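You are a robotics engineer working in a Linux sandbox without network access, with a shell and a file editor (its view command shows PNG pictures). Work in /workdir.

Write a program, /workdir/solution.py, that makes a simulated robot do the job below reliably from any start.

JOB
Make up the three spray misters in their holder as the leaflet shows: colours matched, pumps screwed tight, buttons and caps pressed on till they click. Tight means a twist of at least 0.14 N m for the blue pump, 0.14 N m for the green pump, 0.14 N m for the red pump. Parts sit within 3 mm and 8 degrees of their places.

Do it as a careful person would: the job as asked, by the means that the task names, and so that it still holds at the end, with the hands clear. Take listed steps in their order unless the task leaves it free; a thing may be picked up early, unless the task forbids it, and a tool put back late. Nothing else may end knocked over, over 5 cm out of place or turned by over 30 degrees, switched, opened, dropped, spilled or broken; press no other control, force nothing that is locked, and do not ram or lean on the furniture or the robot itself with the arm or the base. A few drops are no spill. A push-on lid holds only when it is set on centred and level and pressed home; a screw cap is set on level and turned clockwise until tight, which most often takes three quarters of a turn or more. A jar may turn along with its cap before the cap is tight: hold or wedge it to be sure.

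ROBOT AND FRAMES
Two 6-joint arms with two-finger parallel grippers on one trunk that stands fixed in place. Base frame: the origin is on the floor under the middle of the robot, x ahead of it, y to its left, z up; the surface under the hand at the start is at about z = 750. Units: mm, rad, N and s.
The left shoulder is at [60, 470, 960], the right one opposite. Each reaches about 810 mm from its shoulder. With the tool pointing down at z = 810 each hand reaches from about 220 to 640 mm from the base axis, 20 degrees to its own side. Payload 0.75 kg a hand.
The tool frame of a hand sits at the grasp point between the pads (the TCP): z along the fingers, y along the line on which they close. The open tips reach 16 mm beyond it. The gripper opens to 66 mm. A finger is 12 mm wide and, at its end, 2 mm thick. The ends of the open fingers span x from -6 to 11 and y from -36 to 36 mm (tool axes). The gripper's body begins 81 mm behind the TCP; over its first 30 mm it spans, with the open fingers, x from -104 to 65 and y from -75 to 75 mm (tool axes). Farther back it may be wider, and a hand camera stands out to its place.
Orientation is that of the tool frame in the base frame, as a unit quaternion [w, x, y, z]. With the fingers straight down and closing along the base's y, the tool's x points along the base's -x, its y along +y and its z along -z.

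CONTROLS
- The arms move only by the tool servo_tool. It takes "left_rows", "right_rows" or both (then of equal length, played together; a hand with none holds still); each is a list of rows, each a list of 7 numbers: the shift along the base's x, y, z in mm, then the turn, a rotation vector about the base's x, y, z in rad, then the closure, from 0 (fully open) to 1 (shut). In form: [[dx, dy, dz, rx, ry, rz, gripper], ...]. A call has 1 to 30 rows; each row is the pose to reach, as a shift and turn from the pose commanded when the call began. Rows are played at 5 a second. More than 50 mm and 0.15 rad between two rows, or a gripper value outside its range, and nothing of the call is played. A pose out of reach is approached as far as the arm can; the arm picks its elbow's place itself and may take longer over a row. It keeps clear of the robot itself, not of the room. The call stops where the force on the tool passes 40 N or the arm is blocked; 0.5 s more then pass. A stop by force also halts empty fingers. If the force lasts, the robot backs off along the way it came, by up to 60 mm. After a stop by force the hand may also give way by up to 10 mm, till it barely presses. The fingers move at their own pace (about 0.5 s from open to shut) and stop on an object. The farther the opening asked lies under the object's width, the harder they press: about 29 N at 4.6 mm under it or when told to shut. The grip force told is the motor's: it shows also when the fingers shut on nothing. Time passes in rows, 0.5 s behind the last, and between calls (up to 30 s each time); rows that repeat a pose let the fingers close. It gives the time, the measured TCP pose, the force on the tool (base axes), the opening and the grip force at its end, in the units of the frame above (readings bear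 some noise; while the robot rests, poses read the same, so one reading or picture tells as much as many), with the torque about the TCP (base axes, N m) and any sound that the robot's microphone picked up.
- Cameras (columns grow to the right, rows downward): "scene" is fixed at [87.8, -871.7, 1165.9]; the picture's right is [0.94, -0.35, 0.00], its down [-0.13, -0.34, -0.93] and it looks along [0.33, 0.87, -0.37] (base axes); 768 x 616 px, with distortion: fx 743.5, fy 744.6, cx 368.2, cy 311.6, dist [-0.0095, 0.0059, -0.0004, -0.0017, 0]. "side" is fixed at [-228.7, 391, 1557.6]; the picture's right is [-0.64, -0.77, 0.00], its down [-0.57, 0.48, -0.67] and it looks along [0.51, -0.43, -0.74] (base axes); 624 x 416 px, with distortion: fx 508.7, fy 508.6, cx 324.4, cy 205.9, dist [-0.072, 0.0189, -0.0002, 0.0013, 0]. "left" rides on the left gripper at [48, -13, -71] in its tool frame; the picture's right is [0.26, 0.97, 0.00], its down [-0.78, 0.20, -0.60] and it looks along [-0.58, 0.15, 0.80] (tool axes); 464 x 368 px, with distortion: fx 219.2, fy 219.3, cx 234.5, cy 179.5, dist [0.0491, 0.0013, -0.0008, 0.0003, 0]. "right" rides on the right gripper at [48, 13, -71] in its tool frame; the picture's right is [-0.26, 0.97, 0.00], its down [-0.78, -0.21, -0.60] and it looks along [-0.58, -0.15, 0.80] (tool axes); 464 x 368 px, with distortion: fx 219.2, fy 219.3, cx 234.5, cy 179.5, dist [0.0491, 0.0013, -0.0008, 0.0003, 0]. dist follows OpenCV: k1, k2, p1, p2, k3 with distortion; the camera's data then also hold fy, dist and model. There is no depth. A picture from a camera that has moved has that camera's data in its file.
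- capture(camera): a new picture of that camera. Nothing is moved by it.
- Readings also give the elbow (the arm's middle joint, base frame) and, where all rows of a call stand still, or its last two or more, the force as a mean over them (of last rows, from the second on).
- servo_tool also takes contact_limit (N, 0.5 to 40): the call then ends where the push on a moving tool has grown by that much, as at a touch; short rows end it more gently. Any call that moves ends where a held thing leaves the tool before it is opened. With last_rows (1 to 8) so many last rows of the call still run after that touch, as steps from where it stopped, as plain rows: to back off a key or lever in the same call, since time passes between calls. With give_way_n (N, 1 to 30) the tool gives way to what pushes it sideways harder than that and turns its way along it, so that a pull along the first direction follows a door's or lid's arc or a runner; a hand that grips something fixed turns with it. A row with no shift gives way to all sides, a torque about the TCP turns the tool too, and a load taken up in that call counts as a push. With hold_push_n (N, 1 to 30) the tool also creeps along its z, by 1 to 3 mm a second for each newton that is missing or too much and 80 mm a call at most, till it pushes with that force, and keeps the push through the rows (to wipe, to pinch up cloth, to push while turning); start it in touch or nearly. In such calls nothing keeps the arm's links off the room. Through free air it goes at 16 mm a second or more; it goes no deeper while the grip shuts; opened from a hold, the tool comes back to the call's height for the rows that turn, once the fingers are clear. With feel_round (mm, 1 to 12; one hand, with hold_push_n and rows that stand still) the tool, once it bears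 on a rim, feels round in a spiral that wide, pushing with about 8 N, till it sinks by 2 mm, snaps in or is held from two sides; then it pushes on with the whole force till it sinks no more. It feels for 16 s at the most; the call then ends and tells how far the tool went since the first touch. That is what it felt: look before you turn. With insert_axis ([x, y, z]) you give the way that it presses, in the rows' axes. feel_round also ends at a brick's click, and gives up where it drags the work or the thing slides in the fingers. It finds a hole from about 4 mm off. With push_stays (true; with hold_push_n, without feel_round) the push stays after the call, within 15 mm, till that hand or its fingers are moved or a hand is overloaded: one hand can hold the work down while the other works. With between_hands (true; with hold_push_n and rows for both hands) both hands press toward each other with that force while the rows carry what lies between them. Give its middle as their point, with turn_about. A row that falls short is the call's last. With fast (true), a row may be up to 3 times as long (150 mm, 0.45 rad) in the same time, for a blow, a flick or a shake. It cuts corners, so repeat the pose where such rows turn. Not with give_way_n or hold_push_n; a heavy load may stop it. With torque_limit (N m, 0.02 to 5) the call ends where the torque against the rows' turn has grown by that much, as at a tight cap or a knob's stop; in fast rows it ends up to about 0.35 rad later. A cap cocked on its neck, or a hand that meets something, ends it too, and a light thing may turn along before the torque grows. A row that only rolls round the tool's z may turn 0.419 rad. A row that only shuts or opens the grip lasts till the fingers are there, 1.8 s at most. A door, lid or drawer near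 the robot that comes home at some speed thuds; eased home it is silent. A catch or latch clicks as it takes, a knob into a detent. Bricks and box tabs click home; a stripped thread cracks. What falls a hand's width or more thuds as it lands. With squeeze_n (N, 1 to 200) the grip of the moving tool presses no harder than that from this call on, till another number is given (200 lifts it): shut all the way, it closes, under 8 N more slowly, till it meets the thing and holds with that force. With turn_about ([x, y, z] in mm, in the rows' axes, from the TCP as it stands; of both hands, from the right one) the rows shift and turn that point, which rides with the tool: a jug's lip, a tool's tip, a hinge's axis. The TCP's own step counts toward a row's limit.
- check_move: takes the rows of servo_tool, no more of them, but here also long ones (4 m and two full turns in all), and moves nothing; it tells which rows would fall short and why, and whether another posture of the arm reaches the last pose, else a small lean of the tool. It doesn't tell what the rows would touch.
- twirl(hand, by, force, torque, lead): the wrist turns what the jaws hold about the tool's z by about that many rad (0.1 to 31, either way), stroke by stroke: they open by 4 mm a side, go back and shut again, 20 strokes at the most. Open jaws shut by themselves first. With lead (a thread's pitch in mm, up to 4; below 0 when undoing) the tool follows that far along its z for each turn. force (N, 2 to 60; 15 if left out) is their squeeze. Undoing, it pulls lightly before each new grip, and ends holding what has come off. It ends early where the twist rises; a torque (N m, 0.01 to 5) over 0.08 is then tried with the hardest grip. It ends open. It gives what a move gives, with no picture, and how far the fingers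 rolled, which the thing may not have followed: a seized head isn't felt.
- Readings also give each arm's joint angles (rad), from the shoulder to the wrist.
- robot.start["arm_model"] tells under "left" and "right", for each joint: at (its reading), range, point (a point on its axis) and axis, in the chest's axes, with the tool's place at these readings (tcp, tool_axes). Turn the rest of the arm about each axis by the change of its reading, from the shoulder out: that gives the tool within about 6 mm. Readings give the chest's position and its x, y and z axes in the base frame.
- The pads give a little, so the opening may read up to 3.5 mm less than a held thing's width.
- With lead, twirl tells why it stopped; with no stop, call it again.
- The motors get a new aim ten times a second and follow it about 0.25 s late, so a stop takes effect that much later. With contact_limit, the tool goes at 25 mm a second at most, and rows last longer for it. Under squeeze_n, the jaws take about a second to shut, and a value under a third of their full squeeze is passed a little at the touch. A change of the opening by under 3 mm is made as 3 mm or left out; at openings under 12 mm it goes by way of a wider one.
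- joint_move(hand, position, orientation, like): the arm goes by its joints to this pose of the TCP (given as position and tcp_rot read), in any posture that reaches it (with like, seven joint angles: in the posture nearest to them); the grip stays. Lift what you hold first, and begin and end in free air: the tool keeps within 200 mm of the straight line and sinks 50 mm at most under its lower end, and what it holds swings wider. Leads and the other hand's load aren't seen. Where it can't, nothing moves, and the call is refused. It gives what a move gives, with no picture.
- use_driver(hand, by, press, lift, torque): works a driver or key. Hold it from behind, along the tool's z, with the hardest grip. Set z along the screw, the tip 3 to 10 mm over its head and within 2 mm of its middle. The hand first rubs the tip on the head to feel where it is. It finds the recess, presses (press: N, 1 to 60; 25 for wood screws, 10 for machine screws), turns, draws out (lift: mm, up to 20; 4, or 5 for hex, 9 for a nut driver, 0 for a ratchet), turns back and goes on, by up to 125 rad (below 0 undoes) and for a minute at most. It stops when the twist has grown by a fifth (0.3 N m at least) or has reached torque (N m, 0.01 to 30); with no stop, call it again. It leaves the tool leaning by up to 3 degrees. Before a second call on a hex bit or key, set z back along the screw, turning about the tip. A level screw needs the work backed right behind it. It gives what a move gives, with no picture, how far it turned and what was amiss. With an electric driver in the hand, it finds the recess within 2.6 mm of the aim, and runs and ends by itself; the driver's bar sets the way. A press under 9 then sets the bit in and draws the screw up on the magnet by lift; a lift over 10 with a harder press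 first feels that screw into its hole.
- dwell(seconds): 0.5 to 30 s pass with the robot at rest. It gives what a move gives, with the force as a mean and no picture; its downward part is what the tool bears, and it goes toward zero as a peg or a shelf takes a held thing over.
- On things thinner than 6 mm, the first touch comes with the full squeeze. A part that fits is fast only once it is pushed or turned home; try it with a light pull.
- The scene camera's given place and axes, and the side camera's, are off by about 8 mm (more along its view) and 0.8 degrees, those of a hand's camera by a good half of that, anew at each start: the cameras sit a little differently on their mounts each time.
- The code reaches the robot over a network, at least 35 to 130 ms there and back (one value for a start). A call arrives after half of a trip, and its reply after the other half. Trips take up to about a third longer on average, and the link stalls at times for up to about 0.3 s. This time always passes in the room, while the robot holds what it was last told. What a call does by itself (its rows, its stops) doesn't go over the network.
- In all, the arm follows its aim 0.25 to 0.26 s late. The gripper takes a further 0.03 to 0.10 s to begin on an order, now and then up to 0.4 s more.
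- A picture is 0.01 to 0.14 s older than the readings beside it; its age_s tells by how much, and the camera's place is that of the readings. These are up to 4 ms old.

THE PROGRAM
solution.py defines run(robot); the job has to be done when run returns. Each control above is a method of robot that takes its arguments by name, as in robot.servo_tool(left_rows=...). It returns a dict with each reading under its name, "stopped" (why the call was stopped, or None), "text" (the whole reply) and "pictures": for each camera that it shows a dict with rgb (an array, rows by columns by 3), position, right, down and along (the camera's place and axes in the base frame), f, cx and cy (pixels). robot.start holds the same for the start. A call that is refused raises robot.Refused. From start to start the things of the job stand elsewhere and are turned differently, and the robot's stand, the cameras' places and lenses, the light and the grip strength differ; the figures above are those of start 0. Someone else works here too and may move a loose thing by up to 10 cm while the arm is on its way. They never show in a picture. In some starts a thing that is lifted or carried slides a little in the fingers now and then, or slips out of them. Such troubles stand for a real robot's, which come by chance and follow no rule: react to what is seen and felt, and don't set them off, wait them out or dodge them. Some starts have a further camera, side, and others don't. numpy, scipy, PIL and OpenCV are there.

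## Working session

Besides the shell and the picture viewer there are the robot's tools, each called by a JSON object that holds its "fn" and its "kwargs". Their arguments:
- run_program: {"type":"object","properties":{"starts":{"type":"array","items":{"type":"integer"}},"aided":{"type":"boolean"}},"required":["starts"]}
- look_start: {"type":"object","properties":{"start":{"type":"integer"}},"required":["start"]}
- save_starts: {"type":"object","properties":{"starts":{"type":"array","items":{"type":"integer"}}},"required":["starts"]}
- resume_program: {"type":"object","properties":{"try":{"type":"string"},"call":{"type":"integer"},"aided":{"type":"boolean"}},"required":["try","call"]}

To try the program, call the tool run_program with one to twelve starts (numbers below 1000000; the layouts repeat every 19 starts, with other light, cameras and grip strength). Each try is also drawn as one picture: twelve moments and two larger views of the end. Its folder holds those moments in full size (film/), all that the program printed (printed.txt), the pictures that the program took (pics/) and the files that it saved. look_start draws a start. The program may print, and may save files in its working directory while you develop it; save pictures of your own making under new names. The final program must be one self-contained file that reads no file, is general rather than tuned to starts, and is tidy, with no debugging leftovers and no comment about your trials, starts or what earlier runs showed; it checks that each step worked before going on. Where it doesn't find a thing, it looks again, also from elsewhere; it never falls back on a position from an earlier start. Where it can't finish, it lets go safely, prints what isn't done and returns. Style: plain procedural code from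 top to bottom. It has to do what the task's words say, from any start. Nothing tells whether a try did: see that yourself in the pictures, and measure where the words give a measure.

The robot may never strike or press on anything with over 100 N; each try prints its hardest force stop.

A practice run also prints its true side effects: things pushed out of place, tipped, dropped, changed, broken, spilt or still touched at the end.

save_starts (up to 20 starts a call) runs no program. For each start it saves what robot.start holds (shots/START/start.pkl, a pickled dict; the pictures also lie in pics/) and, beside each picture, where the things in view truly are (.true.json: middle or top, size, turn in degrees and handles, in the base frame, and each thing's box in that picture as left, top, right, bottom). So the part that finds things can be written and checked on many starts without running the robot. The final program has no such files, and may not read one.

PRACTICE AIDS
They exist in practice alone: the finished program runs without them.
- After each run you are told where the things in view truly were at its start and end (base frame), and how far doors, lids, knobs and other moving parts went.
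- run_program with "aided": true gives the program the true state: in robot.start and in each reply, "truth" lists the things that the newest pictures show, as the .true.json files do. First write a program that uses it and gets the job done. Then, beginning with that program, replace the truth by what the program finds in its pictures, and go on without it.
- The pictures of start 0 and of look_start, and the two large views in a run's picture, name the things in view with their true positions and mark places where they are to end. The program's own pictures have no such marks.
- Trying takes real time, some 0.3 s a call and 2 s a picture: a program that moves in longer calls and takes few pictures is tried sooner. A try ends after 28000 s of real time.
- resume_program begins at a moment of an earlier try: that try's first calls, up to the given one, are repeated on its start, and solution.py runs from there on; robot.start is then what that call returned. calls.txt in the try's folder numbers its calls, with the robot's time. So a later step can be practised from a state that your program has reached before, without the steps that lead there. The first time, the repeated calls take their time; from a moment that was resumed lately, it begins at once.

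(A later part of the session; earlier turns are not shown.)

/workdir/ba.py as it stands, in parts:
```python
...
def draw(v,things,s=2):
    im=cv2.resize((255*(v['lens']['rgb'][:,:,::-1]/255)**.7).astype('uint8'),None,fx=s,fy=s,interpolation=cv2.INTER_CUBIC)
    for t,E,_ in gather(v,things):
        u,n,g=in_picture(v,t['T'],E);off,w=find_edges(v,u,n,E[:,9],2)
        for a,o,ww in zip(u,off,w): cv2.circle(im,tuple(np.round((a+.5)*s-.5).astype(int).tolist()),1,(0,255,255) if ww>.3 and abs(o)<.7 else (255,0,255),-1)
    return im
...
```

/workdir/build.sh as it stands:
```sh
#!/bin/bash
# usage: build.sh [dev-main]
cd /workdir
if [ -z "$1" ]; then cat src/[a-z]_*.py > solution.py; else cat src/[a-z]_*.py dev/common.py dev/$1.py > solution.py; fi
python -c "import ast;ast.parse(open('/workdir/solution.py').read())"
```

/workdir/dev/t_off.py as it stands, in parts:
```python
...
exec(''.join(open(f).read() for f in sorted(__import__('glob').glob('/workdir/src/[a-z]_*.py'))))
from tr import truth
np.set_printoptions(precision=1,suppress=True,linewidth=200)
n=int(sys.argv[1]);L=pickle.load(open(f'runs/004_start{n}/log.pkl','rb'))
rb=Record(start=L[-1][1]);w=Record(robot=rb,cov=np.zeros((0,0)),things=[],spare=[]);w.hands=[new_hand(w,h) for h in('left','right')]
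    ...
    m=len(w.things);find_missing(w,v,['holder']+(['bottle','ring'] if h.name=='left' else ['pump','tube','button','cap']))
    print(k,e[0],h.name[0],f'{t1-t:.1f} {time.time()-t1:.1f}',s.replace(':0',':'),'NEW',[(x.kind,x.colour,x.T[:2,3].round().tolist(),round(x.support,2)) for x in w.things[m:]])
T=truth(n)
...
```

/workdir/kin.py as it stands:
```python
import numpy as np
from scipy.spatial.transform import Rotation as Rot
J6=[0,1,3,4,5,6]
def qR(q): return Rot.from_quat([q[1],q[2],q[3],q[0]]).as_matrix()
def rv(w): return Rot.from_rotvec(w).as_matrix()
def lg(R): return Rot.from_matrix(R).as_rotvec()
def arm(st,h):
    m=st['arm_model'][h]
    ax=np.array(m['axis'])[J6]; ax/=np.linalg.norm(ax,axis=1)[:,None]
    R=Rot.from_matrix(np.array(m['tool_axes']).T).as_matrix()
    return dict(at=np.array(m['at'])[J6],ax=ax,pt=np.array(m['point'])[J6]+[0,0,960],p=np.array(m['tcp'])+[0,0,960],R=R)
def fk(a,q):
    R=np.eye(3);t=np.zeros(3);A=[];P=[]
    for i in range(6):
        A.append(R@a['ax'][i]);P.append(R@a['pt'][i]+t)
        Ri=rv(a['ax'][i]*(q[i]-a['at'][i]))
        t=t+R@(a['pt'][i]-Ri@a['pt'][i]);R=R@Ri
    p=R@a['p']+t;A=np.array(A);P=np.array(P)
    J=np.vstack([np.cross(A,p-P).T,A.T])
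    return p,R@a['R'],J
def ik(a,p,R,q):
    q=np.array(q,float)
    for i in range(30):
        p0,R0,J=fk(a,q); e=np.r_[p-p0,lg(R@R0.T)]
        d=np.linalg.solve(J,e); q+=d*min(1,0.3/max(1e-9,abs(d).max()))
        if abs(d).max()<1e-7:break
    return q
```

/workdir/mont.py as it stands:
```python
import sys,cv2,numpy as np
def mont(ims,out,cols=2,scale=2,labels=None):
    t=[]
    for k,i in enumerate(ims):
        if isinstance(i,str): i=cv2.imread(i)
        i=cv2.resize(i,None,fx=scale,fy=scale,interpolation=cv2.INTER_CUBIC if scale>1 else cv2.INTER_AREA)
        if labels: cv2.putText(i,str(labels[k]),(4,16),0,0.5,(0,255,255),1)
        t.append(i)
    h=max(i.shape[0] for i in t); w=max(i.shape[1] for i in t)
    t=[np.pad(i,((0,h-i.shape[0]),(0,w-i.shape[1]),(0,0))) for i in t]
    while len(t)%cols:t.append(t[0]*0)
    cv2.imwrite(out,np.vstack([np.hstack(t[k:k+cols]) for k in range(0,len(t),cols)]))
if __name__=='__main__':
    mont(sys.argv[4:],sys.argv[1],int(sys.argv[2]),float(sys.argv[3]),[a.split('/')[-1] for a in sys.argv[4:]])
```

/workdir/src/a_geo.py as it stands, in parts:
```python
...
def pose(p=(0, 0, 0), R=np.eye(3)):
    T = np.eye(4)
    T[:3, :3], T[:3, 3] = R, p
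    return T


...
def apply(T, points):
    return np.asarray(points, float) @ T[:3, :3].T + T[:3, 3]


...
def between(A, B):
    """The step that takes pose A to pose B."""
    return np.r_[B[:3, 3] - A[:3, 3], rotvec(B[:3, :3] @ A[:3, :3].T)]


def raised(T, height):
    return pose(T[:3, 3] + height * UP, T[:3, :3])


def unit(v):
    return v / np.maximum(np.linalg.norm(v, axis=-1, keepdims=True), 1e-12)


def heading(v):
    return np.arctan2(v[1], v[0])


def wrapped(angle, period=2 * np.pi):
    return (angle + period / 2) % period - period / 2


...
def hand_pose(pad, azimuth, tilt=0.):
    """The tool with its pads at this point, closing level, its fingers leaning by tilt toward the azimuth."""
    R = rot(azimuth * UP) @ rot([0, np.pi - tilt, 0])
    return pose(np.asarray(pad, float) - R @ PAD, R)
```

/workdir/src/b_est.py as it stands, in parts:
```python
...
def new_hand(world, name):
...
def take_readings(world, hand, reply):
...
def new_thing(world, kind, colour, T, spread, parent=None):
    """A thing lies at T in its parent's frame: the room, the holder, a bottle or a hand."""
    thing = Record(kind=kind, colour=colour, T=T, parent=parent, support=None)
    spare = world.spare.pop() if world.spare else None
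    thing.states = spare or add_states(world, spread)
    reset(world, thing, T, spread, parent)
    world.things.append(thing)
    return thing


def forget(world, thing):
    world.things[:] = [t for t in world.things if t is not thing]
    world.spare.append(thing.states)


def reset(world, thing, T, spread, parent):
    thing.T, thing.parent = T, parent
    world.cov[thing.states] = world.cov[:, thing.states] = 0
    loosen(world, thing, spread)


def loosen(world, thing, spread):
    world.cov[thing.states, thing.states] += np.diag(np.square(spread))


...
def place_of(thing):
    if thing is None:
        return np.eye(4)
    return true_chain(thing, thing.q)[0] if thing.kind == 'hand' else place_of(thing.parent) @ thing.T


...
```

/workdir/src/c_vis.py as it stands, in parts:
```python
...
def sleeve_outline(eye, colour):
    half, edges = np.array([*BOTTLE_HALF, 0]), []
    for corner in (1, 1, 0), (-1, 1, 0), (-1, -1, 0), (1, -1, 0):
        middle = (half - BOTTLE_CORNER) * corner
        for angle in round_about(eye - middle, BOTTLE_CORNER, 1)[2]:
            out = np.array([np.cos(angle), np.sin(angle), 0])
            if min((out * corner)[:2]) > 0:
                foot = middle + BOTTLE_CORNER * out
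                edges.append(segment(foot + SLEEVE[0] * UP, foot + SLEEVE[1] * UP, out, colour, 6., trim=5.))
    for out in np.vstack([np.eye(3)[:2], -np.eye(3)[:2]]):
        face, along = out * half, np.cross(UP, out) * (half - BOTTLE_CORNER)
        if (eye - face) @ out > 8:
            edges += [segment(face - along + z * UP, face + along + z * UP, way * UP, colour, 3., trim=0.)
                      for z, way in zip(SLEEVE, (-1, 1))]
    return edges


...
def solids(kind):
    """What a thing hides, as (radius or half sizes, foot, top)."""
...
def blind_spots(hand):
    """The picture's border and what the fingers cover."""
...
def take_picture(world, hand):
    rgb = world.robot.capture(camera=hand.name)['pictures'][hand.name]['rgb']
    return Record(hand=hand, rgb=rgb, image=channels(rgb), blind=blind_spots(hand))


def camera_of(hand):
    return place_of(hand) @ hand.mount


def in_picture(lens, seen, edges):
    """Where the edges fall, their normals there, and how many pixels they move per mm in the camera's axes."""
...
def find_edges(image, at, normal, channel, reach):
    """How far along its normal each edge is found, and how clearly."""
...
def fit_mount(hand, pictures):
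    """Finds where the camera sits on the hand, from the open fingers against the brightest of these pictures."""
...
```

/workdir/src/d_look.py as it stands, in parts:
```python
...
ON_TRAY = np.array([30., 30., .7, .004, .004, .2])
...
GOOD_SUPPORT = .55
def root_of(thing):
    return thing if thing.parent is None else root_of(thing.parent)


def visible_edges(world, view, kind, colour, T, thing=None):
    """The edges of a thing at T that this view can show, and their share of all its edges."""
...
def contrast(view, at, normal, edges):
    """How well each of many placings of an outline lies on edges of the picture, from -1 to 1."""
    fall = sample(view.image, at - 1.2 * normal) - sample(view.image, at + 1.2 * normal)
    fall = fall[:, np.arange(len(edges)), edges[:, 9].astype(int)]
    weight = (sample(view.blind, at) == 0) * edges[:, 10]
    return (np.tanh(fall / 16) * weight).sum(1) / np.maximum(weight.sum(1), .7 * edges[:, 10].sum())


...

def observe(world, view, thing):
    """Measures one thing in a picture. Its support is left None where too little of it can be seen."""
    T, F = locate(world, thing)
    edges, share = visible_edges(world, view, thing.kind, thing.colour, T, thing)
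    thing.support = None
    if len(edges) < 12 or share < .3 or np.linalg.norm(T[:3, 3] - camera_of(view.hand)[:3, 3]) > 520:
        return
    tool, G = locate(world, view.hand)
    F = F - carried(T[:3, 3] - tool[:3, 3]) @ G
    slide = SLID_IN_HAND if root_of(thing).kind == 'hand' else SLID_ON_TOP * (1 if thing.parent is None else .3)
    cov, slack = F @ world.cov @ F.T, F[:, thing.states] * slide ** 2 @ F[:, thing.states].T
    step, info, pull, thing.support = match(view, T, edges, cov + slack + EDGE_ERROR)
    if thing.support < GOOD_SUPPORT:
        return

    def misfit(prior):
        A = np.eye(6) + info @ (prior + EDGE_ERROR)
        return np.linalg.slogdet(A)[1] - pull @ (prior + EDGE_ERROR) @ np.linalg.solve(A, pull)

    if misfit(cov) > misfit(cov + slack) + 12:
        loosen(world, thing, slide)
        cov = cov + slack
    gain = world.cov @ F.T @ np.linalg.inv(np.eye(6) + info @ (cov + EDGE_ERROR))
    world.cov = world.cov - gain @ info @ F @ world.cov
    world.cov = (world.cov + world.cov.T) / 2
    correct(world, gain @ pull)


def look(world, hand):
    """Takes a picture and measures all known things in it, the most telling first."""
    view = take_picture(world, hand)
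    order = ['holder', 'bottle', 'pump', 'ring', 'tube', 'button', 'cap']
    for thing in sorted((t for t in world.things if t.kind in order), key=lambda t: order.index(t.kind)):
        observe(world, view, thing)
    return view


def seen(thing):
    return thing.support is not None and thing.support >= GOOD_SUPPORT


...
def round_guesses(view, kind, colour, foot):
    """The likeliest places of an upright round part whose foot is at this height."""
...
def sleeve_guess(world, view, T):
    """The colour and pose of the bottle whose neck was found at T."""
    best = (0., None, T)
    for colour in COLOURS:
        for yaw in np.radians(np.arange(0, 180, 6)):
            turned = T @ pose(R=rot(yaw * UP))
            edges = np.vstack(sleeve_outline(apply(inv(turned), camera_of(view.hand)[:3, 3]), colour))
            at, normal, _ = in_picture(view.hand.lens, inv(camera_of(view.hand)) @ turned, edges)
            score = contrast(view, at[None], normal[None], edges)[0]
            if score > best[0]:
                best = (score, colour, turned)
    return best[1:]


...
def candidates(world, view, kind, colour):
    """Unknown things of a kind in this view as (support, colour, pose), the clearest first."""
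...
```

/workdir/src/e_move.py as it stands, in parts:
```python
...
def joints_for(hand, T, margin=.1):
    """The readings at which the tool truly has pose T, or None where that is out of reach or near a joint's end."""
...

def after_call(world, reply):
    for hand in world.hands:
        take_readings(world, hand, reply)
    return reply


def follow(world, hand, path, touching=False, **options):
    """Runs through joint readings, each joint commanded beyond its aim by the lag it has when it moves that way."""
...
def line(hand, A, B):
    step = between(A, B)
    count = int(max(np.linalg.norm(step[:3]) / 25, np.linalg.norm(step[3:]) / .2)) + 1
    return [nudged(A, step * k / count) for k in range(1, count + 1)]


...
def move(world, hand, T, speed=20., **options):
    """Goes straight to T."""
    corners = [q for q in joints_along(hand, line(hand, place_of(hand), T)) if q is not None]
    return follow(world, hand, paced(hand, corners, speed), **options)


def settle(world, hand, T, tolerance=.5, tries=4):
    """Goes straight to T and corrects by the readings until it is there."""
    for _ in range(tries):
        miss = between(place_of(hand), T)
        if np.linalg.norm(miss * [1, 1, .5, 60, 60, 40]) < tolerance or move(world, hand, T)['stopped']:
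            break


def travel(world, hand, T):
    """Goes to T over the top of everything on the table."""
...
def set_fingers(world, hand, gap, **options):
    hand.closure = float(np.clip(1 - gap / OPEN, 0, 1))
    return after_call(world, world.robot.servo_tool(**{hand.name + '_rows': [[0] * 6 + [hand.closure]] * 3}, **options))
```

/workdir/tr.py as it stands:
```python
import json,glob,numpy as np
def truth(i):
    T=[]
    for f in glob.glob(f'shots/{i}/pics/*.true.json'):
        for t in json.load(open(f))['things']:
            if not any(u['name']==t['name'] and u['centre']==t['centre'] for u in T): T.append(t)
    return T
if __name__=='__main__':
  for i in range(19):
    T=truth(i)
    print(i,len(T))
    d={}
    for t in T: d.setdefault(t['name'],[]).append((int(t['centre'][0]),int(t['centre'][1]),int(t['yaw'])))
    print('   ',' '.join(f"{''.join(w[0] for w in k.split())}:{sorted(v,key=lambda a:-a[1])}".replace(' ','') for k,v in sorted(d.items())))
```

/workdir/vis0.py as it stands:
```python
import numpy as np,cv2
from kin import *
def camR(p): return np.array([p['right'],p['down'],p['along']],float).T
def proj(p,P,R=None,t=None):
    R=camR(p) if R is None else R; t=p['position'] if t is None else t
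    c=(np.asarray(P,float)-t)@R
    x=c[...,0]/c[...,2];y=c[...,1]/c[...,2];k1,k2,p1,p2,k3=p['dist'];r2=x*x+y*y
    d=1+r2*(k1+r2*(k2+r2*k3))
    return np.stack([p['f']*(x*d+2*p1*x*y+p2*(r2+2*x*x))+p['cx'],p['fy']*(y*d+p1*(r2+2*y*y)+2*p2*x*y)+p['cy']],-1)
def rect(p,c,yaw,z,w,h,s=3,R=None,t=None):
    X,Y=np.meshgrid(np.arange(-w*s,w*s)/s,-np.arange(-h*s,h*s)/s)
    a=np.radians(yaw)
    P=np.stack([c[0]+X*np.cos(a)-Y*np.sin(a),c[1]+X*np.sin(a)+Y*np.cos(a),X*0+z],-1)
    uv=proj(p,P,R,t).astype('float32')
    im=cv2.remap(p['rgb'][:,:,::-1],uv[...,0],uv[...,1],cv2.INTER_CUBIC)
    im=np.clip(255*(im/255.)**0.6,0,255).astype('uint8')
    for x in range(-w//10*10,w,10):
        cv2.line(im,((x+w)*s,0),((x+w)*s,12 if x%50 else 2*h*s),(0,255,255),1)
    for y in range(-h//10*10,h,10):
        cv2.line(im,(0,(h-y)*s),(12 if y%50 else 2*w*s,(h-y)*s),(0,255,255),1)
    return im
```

```bash
cd /workdir; python - <<'E'
s=open('src/c_vis.py').read()
s=s.replace("half, edges = np.array([*BOTTLE_HALF, 0]), []","half, edges = np.array([*BOTTLE_HALF, 0]), [np.zeros((0, 11))]")
open('src/c_vis.py','w').write(s)
s=open('src/d_look.py').read()
s=s.replace("score = contrast(view, at[None], normal[None], edges)[0]\n","score = contrast(view, at[None], normal[None], edges)[0] if len(edges) else 0\n")
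open('src/d_look.py','w').write(s)
E
cat > dev/draw.py <<'E'
def overlay(w,v,s=2,things=None):
    im=cv2.resize((255*(v.rgb[:,:,::-1]/255)**.7).astype('uint8'),None,fx=s,fy=s,interpolation=cv2.INTER_CUBIC)
    for c in cv2.findContours((v.blind>0).astype('uint8'),cv2.RETR_LIST,cv2.CHAIN_APPROX_SIMPLE)[0]: cv2.polylines(im,[c*s],True,(200,100,0),1)
    for t in things or w.things:
        if t.kind=='rack':continue
        T=place_of(t);E,sh=visible_edges(w,v,t.kind,t.colour,T,t)
        if len(E)==0:continue
        u,n,g=in_picture(v.hand.lens,inv(camera_of(v.hand))@T,E);off,cl=find_edges(v.image,u,n,E[:,9],2)
        for a,o,ww in zip(u,off,cl): cv2.circle(im,tuple(np.round((a+.5)*s-.5).astype(int).tolist()),1,(0,255,255) if ww>.25 and abs(o)<.9 else (255,0,255),-1)
        if t.support is not None: cv2.putText(im,f'{t.support:.2f}',tuple((u.max(0)*s).astype(int).tolist()),0,.4,(0,255,0),1)
    return im
E
python - <<'E'
s=open('/workdir/dev/t_off.py').read()
s=s.replace("from tr import truth","from tr import truth\nfrom mont import mont\nexec(open('dev/draw.py').read());o=[]")
s=s.replace("round(x.support,2)) for x in w.things[m:]])","float(round(x.support,2))) for x in w.things[m:]])\n    if str(k) in sys.argv[3:]:\n        o.append(overlay(w,v))\n        if h.name=='left':print([(g[:2,3].round(),sleeve_guess(w,v,g)[0]) for g in round_guesses(v,'bottle',None,TRAY)])")
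s+="if o:mont(o,'v/a.png',2,1)\n"
open('/workdir/dev/t_off.py','w').write(s)
E
OMP_NUM_THREADS=1 python dev/t_off.py 0 4 8 16 56 68 2>&1 | cut -c1-320|tail -36
```

```text
28 holder r 0.1 0.0 pu2:8 tu:7 tu:6 tu:0 bu:7 bu:7 ca:8 ca:8 ca:8 bu:7 NEW []
32 holder r 0.1 0.0 pu0:9 pu2:9 tu:6 bu:7 ho:19 NEW []
36 holder r 0.0 0.0 ho:19 NEW []
40 holderclose r 0.0 0.0 ho:9 NEW []
44 holderclose r 0.0 0.0 ho:9 NEW []
56 tray l 0.0 1.1  NEW [('bottle', 0, [424.0, 303.0], 0.92), ('bottle', 1, [427.0, 380.0], 0.75), ('ring', 0, [326.0, 377.0], 1.0), ('ring', 1, [322.0, 236.0], 0.9), ('ring', 2, [324.0, 307.0], 1.0)]
[(array([425., 303.]), 0), (array([429., 381.]), 1), (array([544., 309.]), 2), (array([397., 280.]), 0), (array([403., 307.]), 0)]
60 tray l 0.0 0.8 bo0:9 bo1:7 ri0:19 NEW []
64 tray l 0.1 0.8 bo0:8 bo1:7 ri0:19 ri1:8 ri2:19 NEW []
68 trayclose l 0.1 0.8 bo0:9 bo1:6 ri0:8 ri1:8 ri2:8 NEW []
[(array([387., 356.]), 2), (array([386., 299.]), 0), (array([408., 305.]), 0), (array([362., 331.]), 0), (array([299., 322.]), 0)]
72 holder l 0.1 0.8 tu:0 ho:19 NEW []
76 holder l 0.0 0.8 tu:7 tu:0 ho:19 NEW []
80 holder l 0.0 0.8 ho:9 NEW []
84 holder l 0.1 0.6 pu2:8 bu:6 ca:9 ho:9 NEW []
88 holder l 0.1 0.8 pu2:8 bu:6 ho:9 NEW []
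92 holderclose l 0.1 0.0 pu2:9 bu:7 ho:8 NEW []
96 holderclose l 0.1 0.0 pu2:9 bu:7 ca:7 ho:9 NEW []
pump 0 green pump [  2.4  65.5 754.2] 97.1 [5.  4.7 0.3]
pump 1 green pump [  4.4  -6.2 754.1] 87.3 [5.3 4.7 0.4]
pump 2 blue pump [  3.7  -3.2 754.3] 91.7 [4.9 4.8 0.3]
tube None dip tube [  3.8  -2.6 761.2] 89.7 [4.9 4.9 0.3]
tube None dip tube [  3.5  -3.6 761.6] 89.6 [5.1 4.9 0.3]
tube None dip tube [123.7  -3.  760.5] 89.0 [5.  5.3 0.7]
button None spray button [  2.5  -2.5 753.4] 91.2 [4.8 4.6 0.2]
button None spray button [  3.2  -3.5 753.5] 89.5 [5.  4.6 0.3]
cap None dust cap [  1.5  -3.9 753. ] 77.4 [5.1 4.5 0.3]
cap None dust cap [  3.2 -65.1 753.3] 80.7 [5.3 4.5 0.4]
cap None dust cap [  2.5  -3.1 752.4] 74.4 [4.9 4.5 0.3]
button None spray button [  4.7 -64.7 753.5] 90.5 [5.2 4.6 0.3]
holder None bottle holder [  2.    0.1 750. ] 0.4 [4.5 4.6 0. ]
bottle 0 red bottle [  0.6   0.6 753.6] 179.9 [5.3 4.9 0.4]
bottle 1 green bottle [  1.    1.1 753.8] 179.2 [5.6 4.9 0.4]
ring 0 red neck ring [  0.3   0.5 754.5] 86.3 [5.5 4.6 0.5]
ring 1 green neck ring [  1.   -0.7 753.3] 87.9 [5.  4.6 0.5]
ring 2 blue neck ring [  0.6  -0.  754.5] 90.5 [5.3 4.6 0.5]
```

View /workdir/v/a.png

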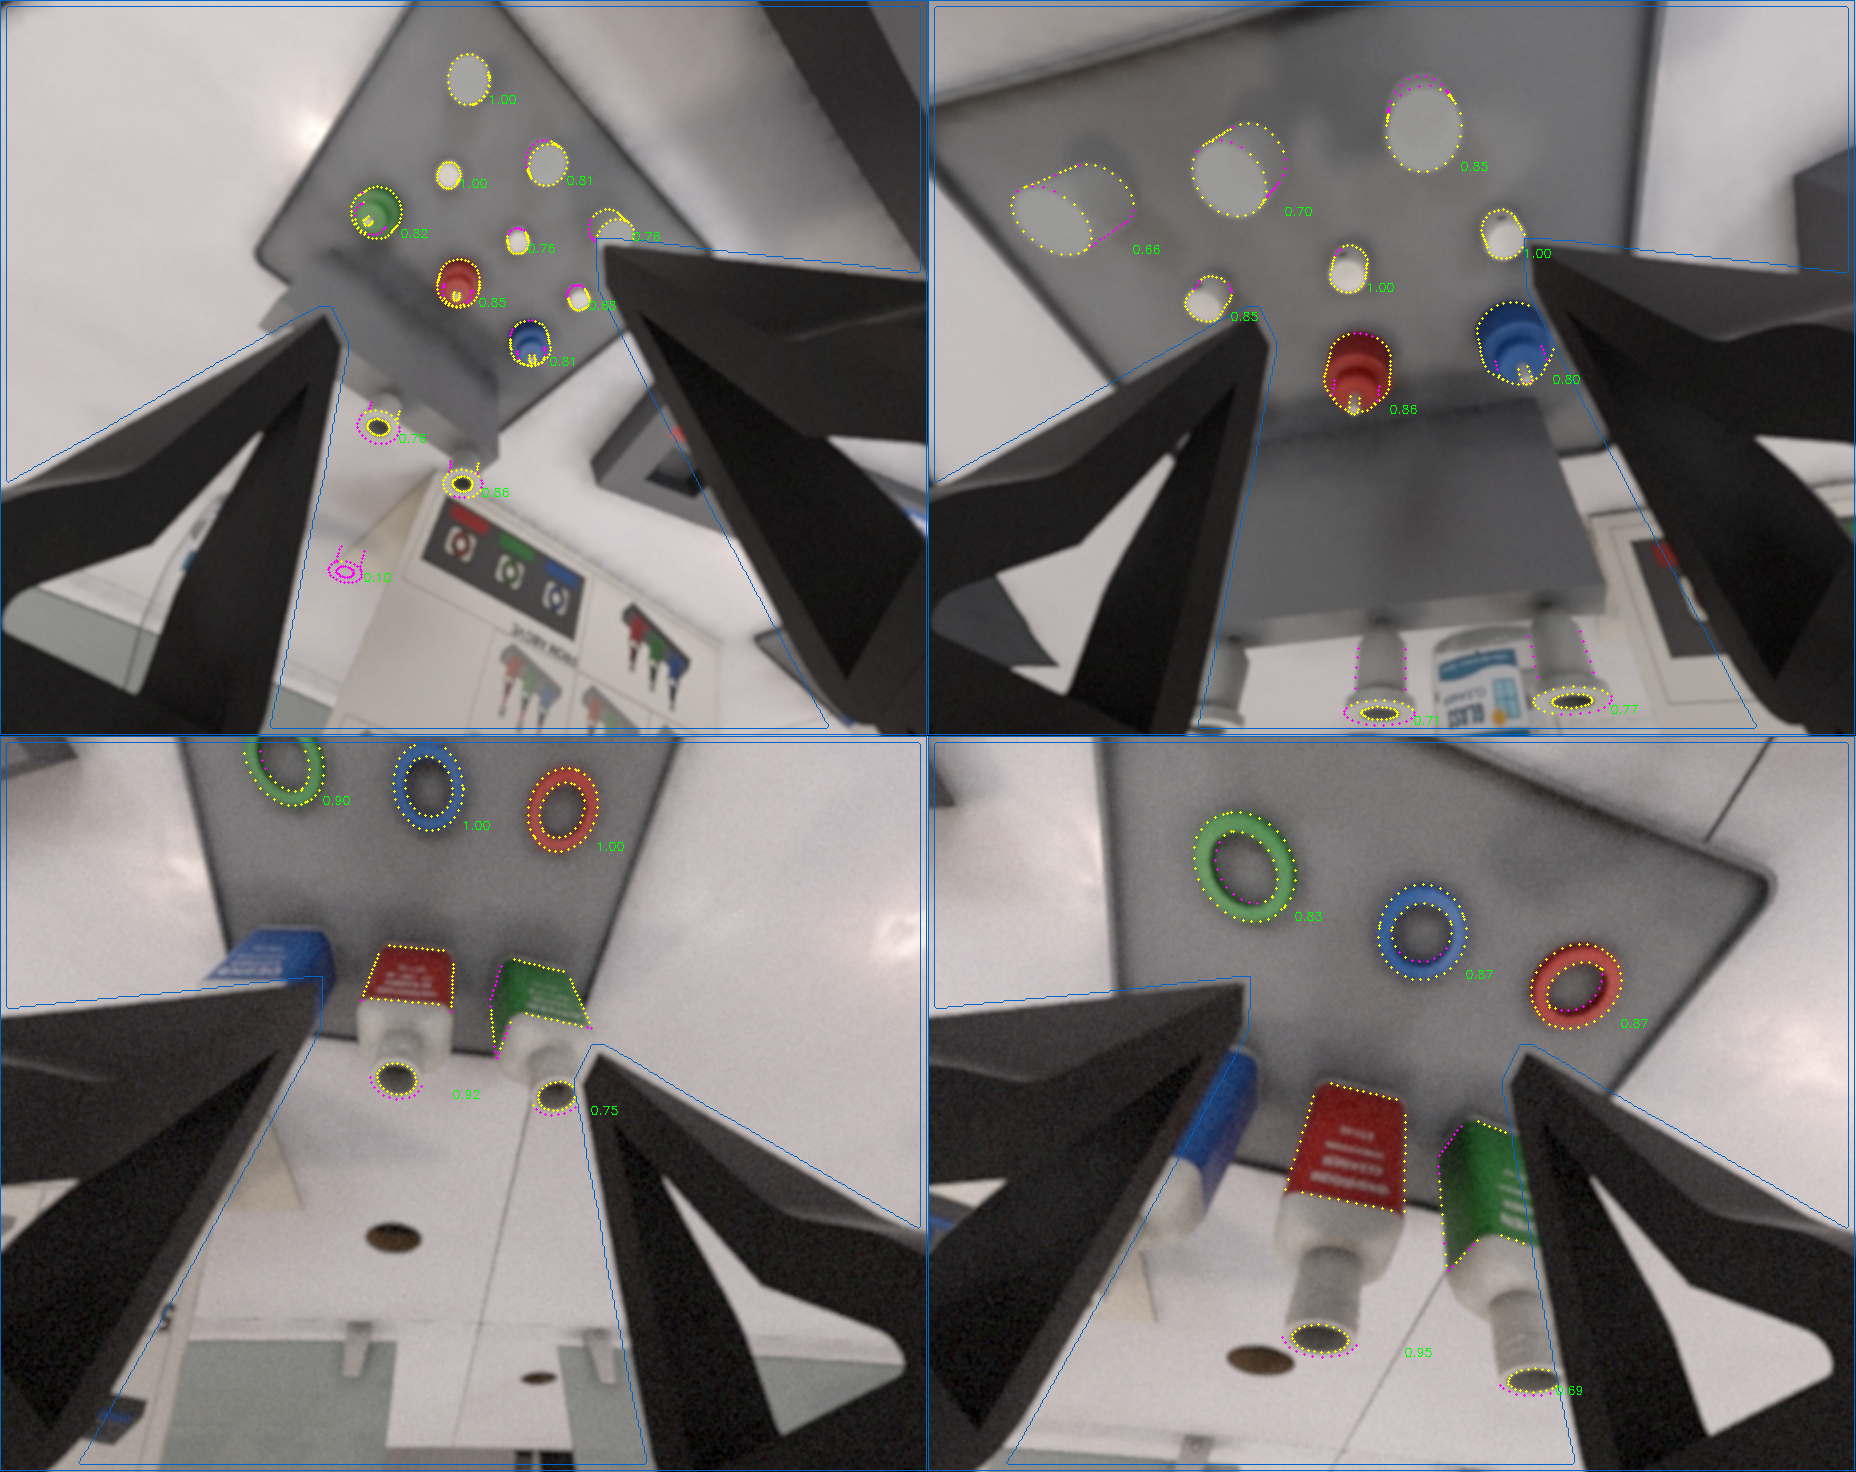

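```bash
cd /workdir; python - <<'E'
from vis0 import *
from mont import mont
import pickle
o=[]
for i in range(19):
    st=pickle.load(open(f'shots/{i}/start.pkl','rb'))
    for c in('scene','side'):
        if c not in st['pictures']:continue
        p=st['pictures'][c]
        for h in('left','right'):
            a=arm(st,h);u=proj(p,a['p']+a['R']@[0,0,-90]);H,W=p['rgb'].shape[:2];d=np.linalg.norm(a['p']-p['position'])
            s=p['f']/d
            if 120*s<u[0]<W-120*s and 110*s<u[1]<H-120*s:
                v=a['R'].T@(p['position']-a['p'])/d
                o.append((i,c,h,s,v,p,a,u))
for x in o:print(x[:3],round(x[3],2),x[4].round(2))
sel=sorted(o,key=lambda x:abs(x[4][2]))
sel=[x for x in sel if abs(x[4][1])>.8][:2]+[x for x in sel if abs(x[4][0])>.6][:2]
ims=[]
for i,c,h,s,v,p,a,u in sel:
    k=1.6/s;M=np.array([[k,0,240-u[0]*k],[0,k,240-u[1]*k]]);im=cv2.warpAffine((255*(p['rgb'][:,:,::-1]/255)**.5).astype('uint8'),M,(480,480))
    f=lambda P:tuple((M@np.r_[proj(p,a['p']+a['R']@np.array(P,float)),1]).astype(int).tolist())
    B=[(-104,-75,-81),(65,-75,-81),(65,75,-81),(-104,75,-81)]
    for k in range(4):cv2.line(im,f(B[k]),f(B[k-1]),(0,255,255),1)
    cv2.circle(im,f((0,0,0)),3,(0,0,255),-1);cv2.circle(im,f((48,0,-71)),3,(0,255,0),-1)
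    ims.append(im)
mont(ims,'v/a.png',4,1,[x[:3] for x in sel])
E
```

```text
(0, 'side', 'left') 0.65 [ 0.71  0.32 -0.62]
(1, 'side', 'right') 0.53 [-0.38 -0.8  -0.46]
(2, 'scene', 'left') 0.74 [-0.24 -0.97 -0.1 ]
(2, 'side', 'left') 0.3 [ 0.32 -0.6  -0.73]
(2, 'side', 'right') 0.35 [ 0.35 -0.52 -0.78]
(3, 'side', 'left') 0.47 [ 0.21 -0.68 -0.71]
(3, 'side', 'right') 0.57 [ 0.37 -0.42 -0.83]
(4, 'scene', 'right') 1.01 [ 0.47 -0.85 -0.23]
(4, 'side', 'left') 0.34 [ 0.45 -0.66 -0.6 ]
(4, 'side', 'right') 0.34 [ 0.55 -0.51 -0.66]
(5, 'scene', 'left') 0.99 [ 0.28  0.93 -0.26]
(5, 'side', 'left') 0.3 [ 0.43 -0.49 -0.76]
(5, 'side', 'right') 0.34 [ 0.49 -0.35 -0.8 ]
(6, 'side', 'left') 0.4 [ 0.45 -0.62 -0.65]
(6, 'side', 'right') 0.45 [ 0.53 -0.46 -0.71]
(7, 'scene', 'left') 0.71 [ 0.33 -0.92 -0.21]
(7, 'scene', 'right') 0.99 [ 0.64 -0.74 -0.22]
(7, 'side', 'left') 0.49 [ 0.37  0.61 -0.7 ]
(7, 'side', 'right') 0.38 [ 0.38  0.76 -0.53]
(8, 'scene', 'right') 0.74 [ 0.17  0.95 -0.26]
(8, 'side', 'left') 0.43 [ 0.3  -0.62 -0.72]
(8, 'side', 'right') 0.46 [ 0.32 -0.43 -0.84]
(9, 'side', 'right') 0.61 [-0.6  -0.6  -0.53]
(10, 'side', 'left') 0.47 [ 0.66  0.48 -0.57]
(10, 'side', 'right') 0.36 [ 0.58  0.7  -0.41]
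(11, 'scene', 'left') 1.0 [ 0.34  0.86 -0.37]
(11, 'side', 'left') 0.5 [-0.34  0.56 -0.75]
(11, 'side', 'right') 0.42 [-0.29  0.75 -0.59]
(12, 'side', 'left') 0.4 [-0.36 -0.66 -0.66]
(12, 'side', 'right') 0.46 [-0.32 -0.52 -0.79]
(13, 'scene', 'right') 0.92 [ 0.17 -0.95 -0.26]
(13, 'side', 'right') 0.53 [-0.6  -0.09 -0.79]
(14, 'side', 'left') 0.38 [ 0.16 -0.88 -0.46]
(14, 'side', 'right') 0.55 [ 0.29 -0.78 -0.56]
(15, 'side', 'left') 0.61 [-0.59 -0.22 -0.78]
(15, 'side', 'right') 0.55 [-0.59  0.24 -0.77]
(16, 'scene', 'right') 1.03 [-0.31 -0.93 -0.21]
(16, 'side', 'left') 0.41 [ 0.34 -0.64 -0.69]
(16, 'side', 'right') 0.42 [ 0.45 -0.46 -0.77]
(17, 'side', 'left') 0.31 [ 0.45 -0.59 -0.68]
(17, 'side', 'right') 0.33 [ 0.46 -0.46 -0.76]
(18, 'side', 'left') 0.3 [ 0.42 -0.77 -0.47]
(18, 'side', 'right') 0.35 [ 0.46 -0.71 -0.53]
```

View /workdir/v/a.png

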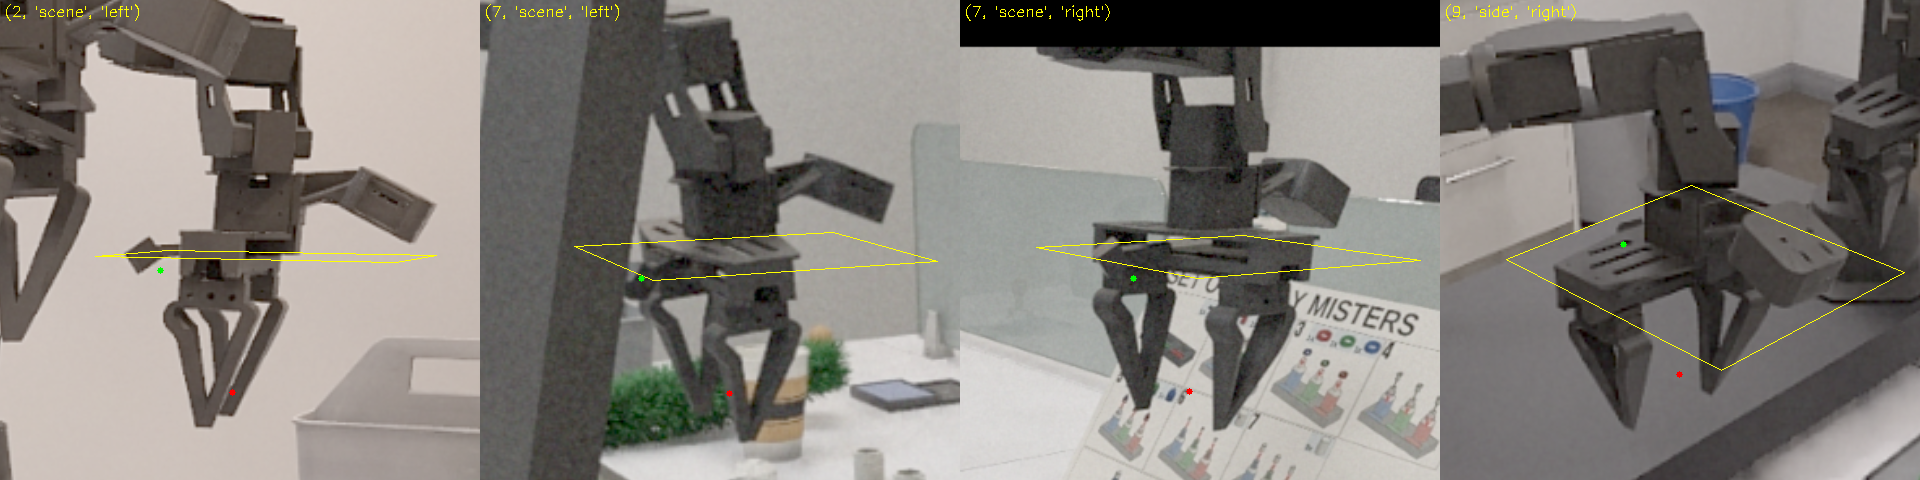

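```bash
cd /workdir; cat > src/f_survey.py <<'E'
# ---------------------------------------------------------------- the survey

def known(world, kind, colour=None):
    return [t for t in world.things if t.kind == kind and colour in (None, t.colour)]


def add_found(world, view, kind, colour, most):
    """Takes up to so many things that this view shows into the filter."""
    added = []
    for support, colour, T in candidates(world, view, kind, colour):
        taken = any(t.kind == kind and (kind == 'holder' or colour is not None and t.colour == colour)
                    or t.kind in DRUMS and np.linalg.norm((place_of(t) - T)[:2, 3]) < 20 for t in world.things)
        if len(added) < most and not taken:
            thing = new_thing(world, kind, colour, T, ON_TRAY * ([1, 1, 0, 0, 0, 1] if kind == 'holder' else 1))
            observe(world, view, thing)
            if seen(thing):
                added.append(thing)
            else:
                forget(world, thing)
    return added


def find_missing(world, view, kinds):
    for kind in kinds:
        for colour in COLOURS if kind in ('ring', 'pump') else [None]:
            lack = (1 if kind == 'holder' or colour is not None else 3) - len(known(world, kind, colour))
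            if lack > 0:
                add_found(world, view, kind, colour, lack)


def park(world, hand):
    travel(world, hand, hand_pose([280, hand.shoulder[1] * .95, 1030], 0.))


def survey(world, hand, kinds):
    side = np.sign(hand.shoulder[1])
    shots = []
    for x, y, azimuth, tilt in (300, 130, -.6, 0), (300, 370, 0, 0), (440, 420, .3, -.2), (440, 200, -.5, -.2), (380, 40, -1., .15):
        travel(world, hand, hand_pose([x, side * y, 1020], side * azimuth, tilt))
        shots.append((world.reply, take_picture(world, hand)))
    fit_mount(hand, [view.rgb for _, view in shots])
    for second in False, True:
        for reply, view in shots:
            take_readings(world, hand, reply)
            view.blind = blind_spots(hand)
            study(world, view)
            find_missing(world, view, [k for k in kinds if second or k in ('holder', 'ring', 'pump')])
            for thing in world.things[:]:
                if thing.misses > thing.hits:
                    forget(world, thing)


E
cat > src/g_ops.py <<'E'
# ---------------------------------------------------------------- picking and placing

GRIP_HEIGHT = dict(bottle=110., ring=8.6, tube=116., pump=10.5, button=11.5, cap=20.)
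GRIP_WIDTH = dict(bottle=24., ring=35., tube=23., pump=29.4, button=13.6, cap=23.)
FOOT_IN_POCKET = 6.


def gripper_points(gap):
    def box(x, y, z):
        return np.mgrid[x[0]:x[1]:complex(0, 2 + abs(x[1] - x[0]) // 12), y[0]:y[1]:complex(0, 2 + abs(y[1] - y[0]) // 12), z:z:1j].reshape(3, -1).T

    points = [box((-24, 24), (-75, 75), -81), box((35, 66), (-32, 32), -72), box((35, 66), (-32, 32), -92),
              box((-104, -50), (-24, 24), -88), box((-28, 28), (-30, 30), -135)]
    for side in -1, 1:
        for k in np.linspace(0, 1, 7):
            points.append(box((-2 - 22 * k, 8 + 16 * k), (side * gap / 2, side * (gap / 2 + 3 + 32 * k)), 16 - 68 * k))
    return np.vstack(points)


def clearance(world, T, gap, but=()):
    """How near the gripper at pose T comes to any known thing but these."""
    points, least = apply(T, gripper_points(gap)), 50.
    for thing in world.things:
        at = place_of(thing)
        if all(thing is not b for b in but) and root_of(thing).kind != 'hand' and np.linalg.norm((at - T)[:2, 3]) < 300:
            p = apply(inv(at), points)
            for size, z0, z1 in solids(thing.kind):
                aside = np.hypot(p[:, 0], p[:, 1]) - size if np.isscalar(size) else (np.abs(p[:, :2]) - size).max(1)
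                least = min(least, np.maximum(aside, p[:, 2] - z1).min())
    return least


def good_poses(world, hand, pad, tilt, lift, gap, azimuths=None, but=()):
    """The azimuths at which the hand, so tilted, can work at this point and that far above it; the best first."""
    outward = heading(pad - hand.shoulder)
    azimuths = outward + np.radians(np.arange(-165, 180, 15)) if azimuths is None else azimuths
    for azimuth in sorted(azimuths, key=lambda a: abs(wrapped(a - outward))):
        T = hand_pose(pad, azimuth, tilt)
        if joints_for(hand, T, .2) is not None and joints_for(hand, raised(T, lift), .15) is not None and clearance(world, T, gap, but) > 4:
            yield azimuth


def grip_point(thing):
    return apply(place_of(thing), GRIP_HEIGHT[thing.kind] * UP)


def take_in_hand(world, hand, thing):
    """The closed fingers have centred the thing and lined it up; the rest of its pose in the hand is as last seen."""
    T = inv(place_of(hand)) @ place_of(thing)
    axis, grip = T[:3, 2], apply(T, GRIP_HEIGHT[thing.kind] * UP)
    R = rot(np.cross(axis, unit(axis * [1, 0, 1]))) @ T[:3, :3]
    reset(world, thing, pose(grip * [1, 0, 1] - R[:, 2] * GRIP_HEIGHT[thing.kind], R), np.zeros(6), hand)
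    loosen(world, thing, [1., .5, 1., .01, .02, .05])
    hand.held = thing


def pick(world, hand, thing, azimuth, tilt):
    width = GRIP_WIDTH[thing.kind]
    hand.closure = 0.
    travel(world, hand, raised(hand_pose(grip_point(thing), azimuth, tilt), 50))
    look(world, hand)
    hand.closure = 1 - (width + 20) / OPEN
    for height in 22, 0:
        settle(world, hand, raised(hand_pose(grip_point(thing), azimuth, tilt), height), 1. if height else .7)
        look(world, hand)
    settle(world, hand, hand_pose(grip_point(thing), azimuth, tilt), .8)
    set_fingers(world, hand, 0)
    take_in_hand(world, hand, thing)
    look(world, hand)
    move(world, hand, raised(place_of(hand), 25), 8.)
    look(world, hand)


def hand_over(hand, seat, height, azimuth):
    """The hand's pose that holds its part upright at this height over the seat."""
    part = hand.held
    if part.kind == 'bottle':
        options = [seat @ pose(height * UP, rot(yaw * UP)) @ inv(part.T) for yaw in (0, np.pi)]
        return min(options, key=lambda T: abs(wrapped(heading(T[:3, 1]) - np.pi / 2 - azimuth)))
    T = raised(seat, height) @ inv(part.T)
    return raised(seat, height) @ pose(R=rot(wrapped(azimuth + np.pi / 2 - heading(T[:3, 1])) * UP)) @ inv(part.T)


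E
python - <<'E'
s=open('/workdir/src/d_look.py').read()
s=s.replace('''def look(world, hand):
    """Takes a picture and measures all known things in it, the most telling first."""
    view = take_picture(world, hand)
''','''def study(world, view):
    """Measures all known things in a picture, the most telling first."""
''').replace('''        observe(world, view, thing)
    return view
''','''        observe(world, view, thing)
    return view


def look(world, hand):
    return study(world, take_picture(world, hand))
''').replace('''    if thing.support < GOOD_SUPPORT:
        return
''','''    if thing.support < GOOD_SUPPORT:
        thing.misses += thing.support < .35
        return
    thing.hits += 1
''')
open('/workdir/src/d_look.py','w').write(s)
s=open('/workdir/src/b_est.py').read()
s=s.replace("parent=parent, support=None)","parent=parent, support=None, hits=0, misses=0)")
open('/workdir/src/b_est.py','w').write(s)
s=open('/workdir/src/e_move.py').read()
s=s.replace("def after_call(world, reply):\n","def after_call(world, reply):\n    world.reply = reply\n")
open('/workdir/src/e_move.py','w').write(s)
E
cat > dev/common.py <<'E'
# ---- dev harness
import pickle, sys, time, os, traceback
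np.set_printoptions(precision=1, suppress=True, linewidth=220)
DEV = Record(n=0, pics=0, log=None, truth=None, draw=True)
def D(*a):
    print(f'[{DEV.n}]', *a, file=DEV.log, flush=True)
class Proxy:
    def __init__(s, r): s.r = r; s.start = r.start; s.Refused = r.Refused
    def __getattr__(s, k):
        def f(**kw):
            DEV.n += 1
            o = getattr(s.r, k)(**kw)
            if o.get('stopped'): D('STOPPED', k, o['stopped'], '|', ' '.join(l for l in o['text'].split('\n') if ': [' not in l and 'finger_gap' not in l and 'gripper_force' not in l))
            elif 'sound' in o['text'] or 'heard' in o['text']: D('SOUND', [l for l in o['text'].split('\n') if 'sound' in l or 'heard' in l])
            if k == 'capture' and 'truth' in o: DEV.truth = o['truth']['things'] if isinstance(o['truth'], dict) else o['truth']
            return o
        return f
def nm(t): return t.kind[:3] + ('' if t.colour is None else 'RGB'[t.colour])
_look = look
def look(world, hand):
    v = _look(world, hand)
    near = sorted(world.things, key=lambda t: np.linalg.norm(grip_point(t) - place_of(hand)[:3, 3]) if t.kind in DRUMS else 90)
    D('look', hand.name[0], place_of(hand)[:3, 3], ' '.join(f'{nm(t)}:{t.support:.2f}' for t in near[:7] if t.support is not None),
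      '' if hand.held is None else f'held p={apply(hand.held.T, GRIP_HEIGHT[hand.held.kind] * UP)} ax={np.degrees(hand.held.T[:2, 2])}')
    if DEV.draw: cv2.imwrite(f'o{DEV.n:04d}.jpg', overlay(world, v))
    return v
def checkpoint(world, name):
    r = world.robot; world.robot = None
    pickle.dump((world, DEV.n), open(f'ck_{name}.pkl', 'wb')); world.robot = r
    D('CHECKPOINT', name)
def restore(robot, path):
    world, DEV.n = pickle.load(open(path, 'rb')); world.robot = Proxy(robot)
    return world
def fresh(robot):
    world = Record(robot=Proxy(robot), cov=np.zeros((0, 0)), things=[], spare=[], reply=robot.start)
    world.hands = [new_hand(world, name) for name in ('left', 'right')]
    return world
def true_of(kind, near):
    c = [t for t in DEV.truth or [] if t['name'].endswith(kind)]
    if not c: return None
    t = min(c, key=lambda t: np.linalg.norm(np.array(t['centre'][:2]) - near[:2]))
    return t['centre'], t['yaw'], t['tilt'], t['foot_top_z']
def run(robot):
    DEV.log = open('log.txt', 'w'); t = time.time()
    try: main(robot)
    except Exception: D(traceback.format_exc()); print(traceback.format_exc()[-600:])
    print('calls', DEV.n, 'real', round(time.time() - t))
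E
cat dev/draw.py >> dev/common.py
cat > dev/m1.py <<'E'
def descend(world, hand, goal, step=3., maxlag=5.):
    while True:
        here = place_of(hand); G = goal()
        left = here[2, 3] - G[2, 3]
        if left < .7: return True
        T = raised(G, max(0, left - step))
        follow(world, hand, [joints_for(hand, T, .05)], touching=True)
        m = between(T, place_of(hand))
        D('  step left', round(left, 1), 'miss', m[:3], np.degrees(m[3:]), 'F', hand.force)
        if m[2] > step * .6: 
            hand.n = getattr(hand, 'n', 0) + 1
            if hand.n > 2: hand.n = 0; return False
def main(robot):
    print(os.getcwd(), os.path.exists('/workdir/runs'))
    world = fresh(robot); L, R = world.hands
    survey(world, R, ['holder', 'pump', 'tube', 'button', 'cap']); park(world, R)
    survey(world, L, ['holder', 'ring', 'bottle'])
    for t in world.things: D(nm(t), t.T[:3, 3], t.hits, t.misses)
    checkpoint(world, 'survey')
    holder = known(world, 'holder')[0]
    seat_of = lambda c: place_of(holder) @ pose([POCKET_X[c], POCKET_Y, FOOT_IN_POCKET])
    for c in sorted(COLOURS, key=lambda c: -np.linalg.norm(seat_of(c)[:2, 3] - L.shoulder[:2])):
        b = known(world, 'bottle', c)[0]; plan = None
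        for tilt in np.radians([0, 10, 20, 30, 40]):
            for az in good_poses(world, L, apply(seat_of(c), 110 * UP), tilt, 55, 44):
                a0 = az + heading(place_of(b)[:, 0]) - heading(seat_of(c)[:, 0])
                a = next(good_poses(world, L, grip_point(b), tilt, 50, 44, [a0, a0 + np.pi], [b]), None)
                if a is not None: plan = tilt, a, az; break
            if plan: break
        D('plan', c, np.degrees(plan))
        tilt, a, az = plan
        pick(world, L, b, a, tilt); D('gap', L.gap, true_of('bottle', place_of(b)[:3, 3]), place_of(b)[:3, 3])
        travel(world, L, hand_over(L, seat_of(c), 28 + 25, az)); look(world, L)
        for h in 10, 4, 3:
            settle(world, L, hand_over(L, seat_of(c), 28 + h, az)); look(world, L)
            m = between(raised(seat_of(c), 28 + h), place_of(b))
            D('off', m[:3], np.degrees(m[3:]), 'play', L.play * 1e3, 'lag', L.lag * 1e3, 'true', true_of('bottle', place_of(b)[:3, 3]), true_of('holder', place_of(b)[:3, 3]))
        ok = descend(world, L, lambda: hand_over(L, seat_of(c), -3, az))
        look(world, L); D('end', ok, (inv(place_of(holder)) @ place_of(b))[:3, 3], true_of('bottle', place_of(b)[:3, 3]))
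        set_fingers(world, L, 44); L.held = None
        reset(world, b, pose([POCKET_X[c], POCKET_Y, FOOT_IN_POCKET]), [.7, .7, 3, .01, .01, .03], holder)
        move(world, L, raised(place_of(L), 30)); look(world, L); D('seated', b.T[:3, 3], true_of('bottle', place_of(b)[:3, 3]))
    checkpoint(world, 'bottles')
E
./build.sh m1
```

```text
(no output)
```

{"fn": "run_program", "kwargs": {"starts": [9], "aided": true}}

```text
start 9: the program ran to its end; ended at 148 s after 136 calls; force stops 0; side effects: none; picture: runs/006_start9/film.png
truly, at the start (base frame, mm): bottle holder middle [343.0, -5.0, 767.0], turned -131.0 degrees; blue bottle middle [420.0, 267.0, 814.0], turned -80.0 degrees; blue neck ring middle [317.0, 339.0, 758.0], turned -88.0 degrees; dip tube middle [426.0, -232.0, 818.0], turned -87.0 degrees; green bottle middle [414.0, 419.0, 814.0], turned -94.0 degrees; green neck ring middle [320.0, 269.0, 758.0], turned -88.0 degrees; dip tube middle [429.0, -291.0, 818.0], turned -87.0 degrees; red bottle middle [417.0, 343.0, 814.0], turned -85.0 degrees; red neck ring middle [314.0, 409.0, 758.0], turned -88.0 degrees; dip tube middle [432.0, -351.0, 818.0], turned -87.0 degrees; blue pump middle [370.0, -224.0, 772.0], turned -87.0 degrees; spray button middle [322.0, -227.0, 761.0], turned -87.0 degrees; dust cap middle [280.0, -251.0, 769.0], turned -87.0 degrees; green pump middle [378.0, -364.0, 772.0], turned -87.0 degrees; spray button middle [325.0, -287.0, 761.0], turned -87.0 degrees; dust cap middle [283.0, -311.0, 769.0], turned -87.0 degrees
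truly, at the end (base frame, mm): bottle holder middle [343.0, -5.0, 767.0], turned -131.0 degrees; blue bottle middle [411.0, 67.0, 822.0], turned -131.0 degrees; blue neck ring middle [317.0, 339.0, 758.0], turned -88.0 degrees; dip tube middle [426.0, -232.0, 818.0], turned -87.0 degrees; green bottle middle [347.0, -8.0, 822.0], turned -133.0 degrees; green neck ring middle [320.0, 269.0, 758.0], turned -88.0 degrees; dip tube middle [429.0, -291.0, 818.0], turned -87.0 degrees; red bottle middle [281.0, -83.0, 822.0], turned -131.0 degrees; red neck ring middle [314.0, 409.0, 758.0], turned -88.0 degrees; dip tube middle [432.0, -351.0, 818.0], turned -87.0 degrees; blue pump middle [370.0, -224.0, 772.0], turned -87.0 degrees; spray button middle [322.0, -227.0, 761.0], turned -87.0 degrees; dust cap middle [280.0, -251.0, 769.0], turned -87.0 degrees; green pump middle [378.0, -364.0, 772.0], turned -87.0 degrees; spray button middle [325.0, -287.0, 761.0], turned -87.0 degrees; dust cap middle [283.0, -311.0, 769.0], turned -87.0 degrees
/workdir/runs/006_start9 True
calls 136 real 124
```

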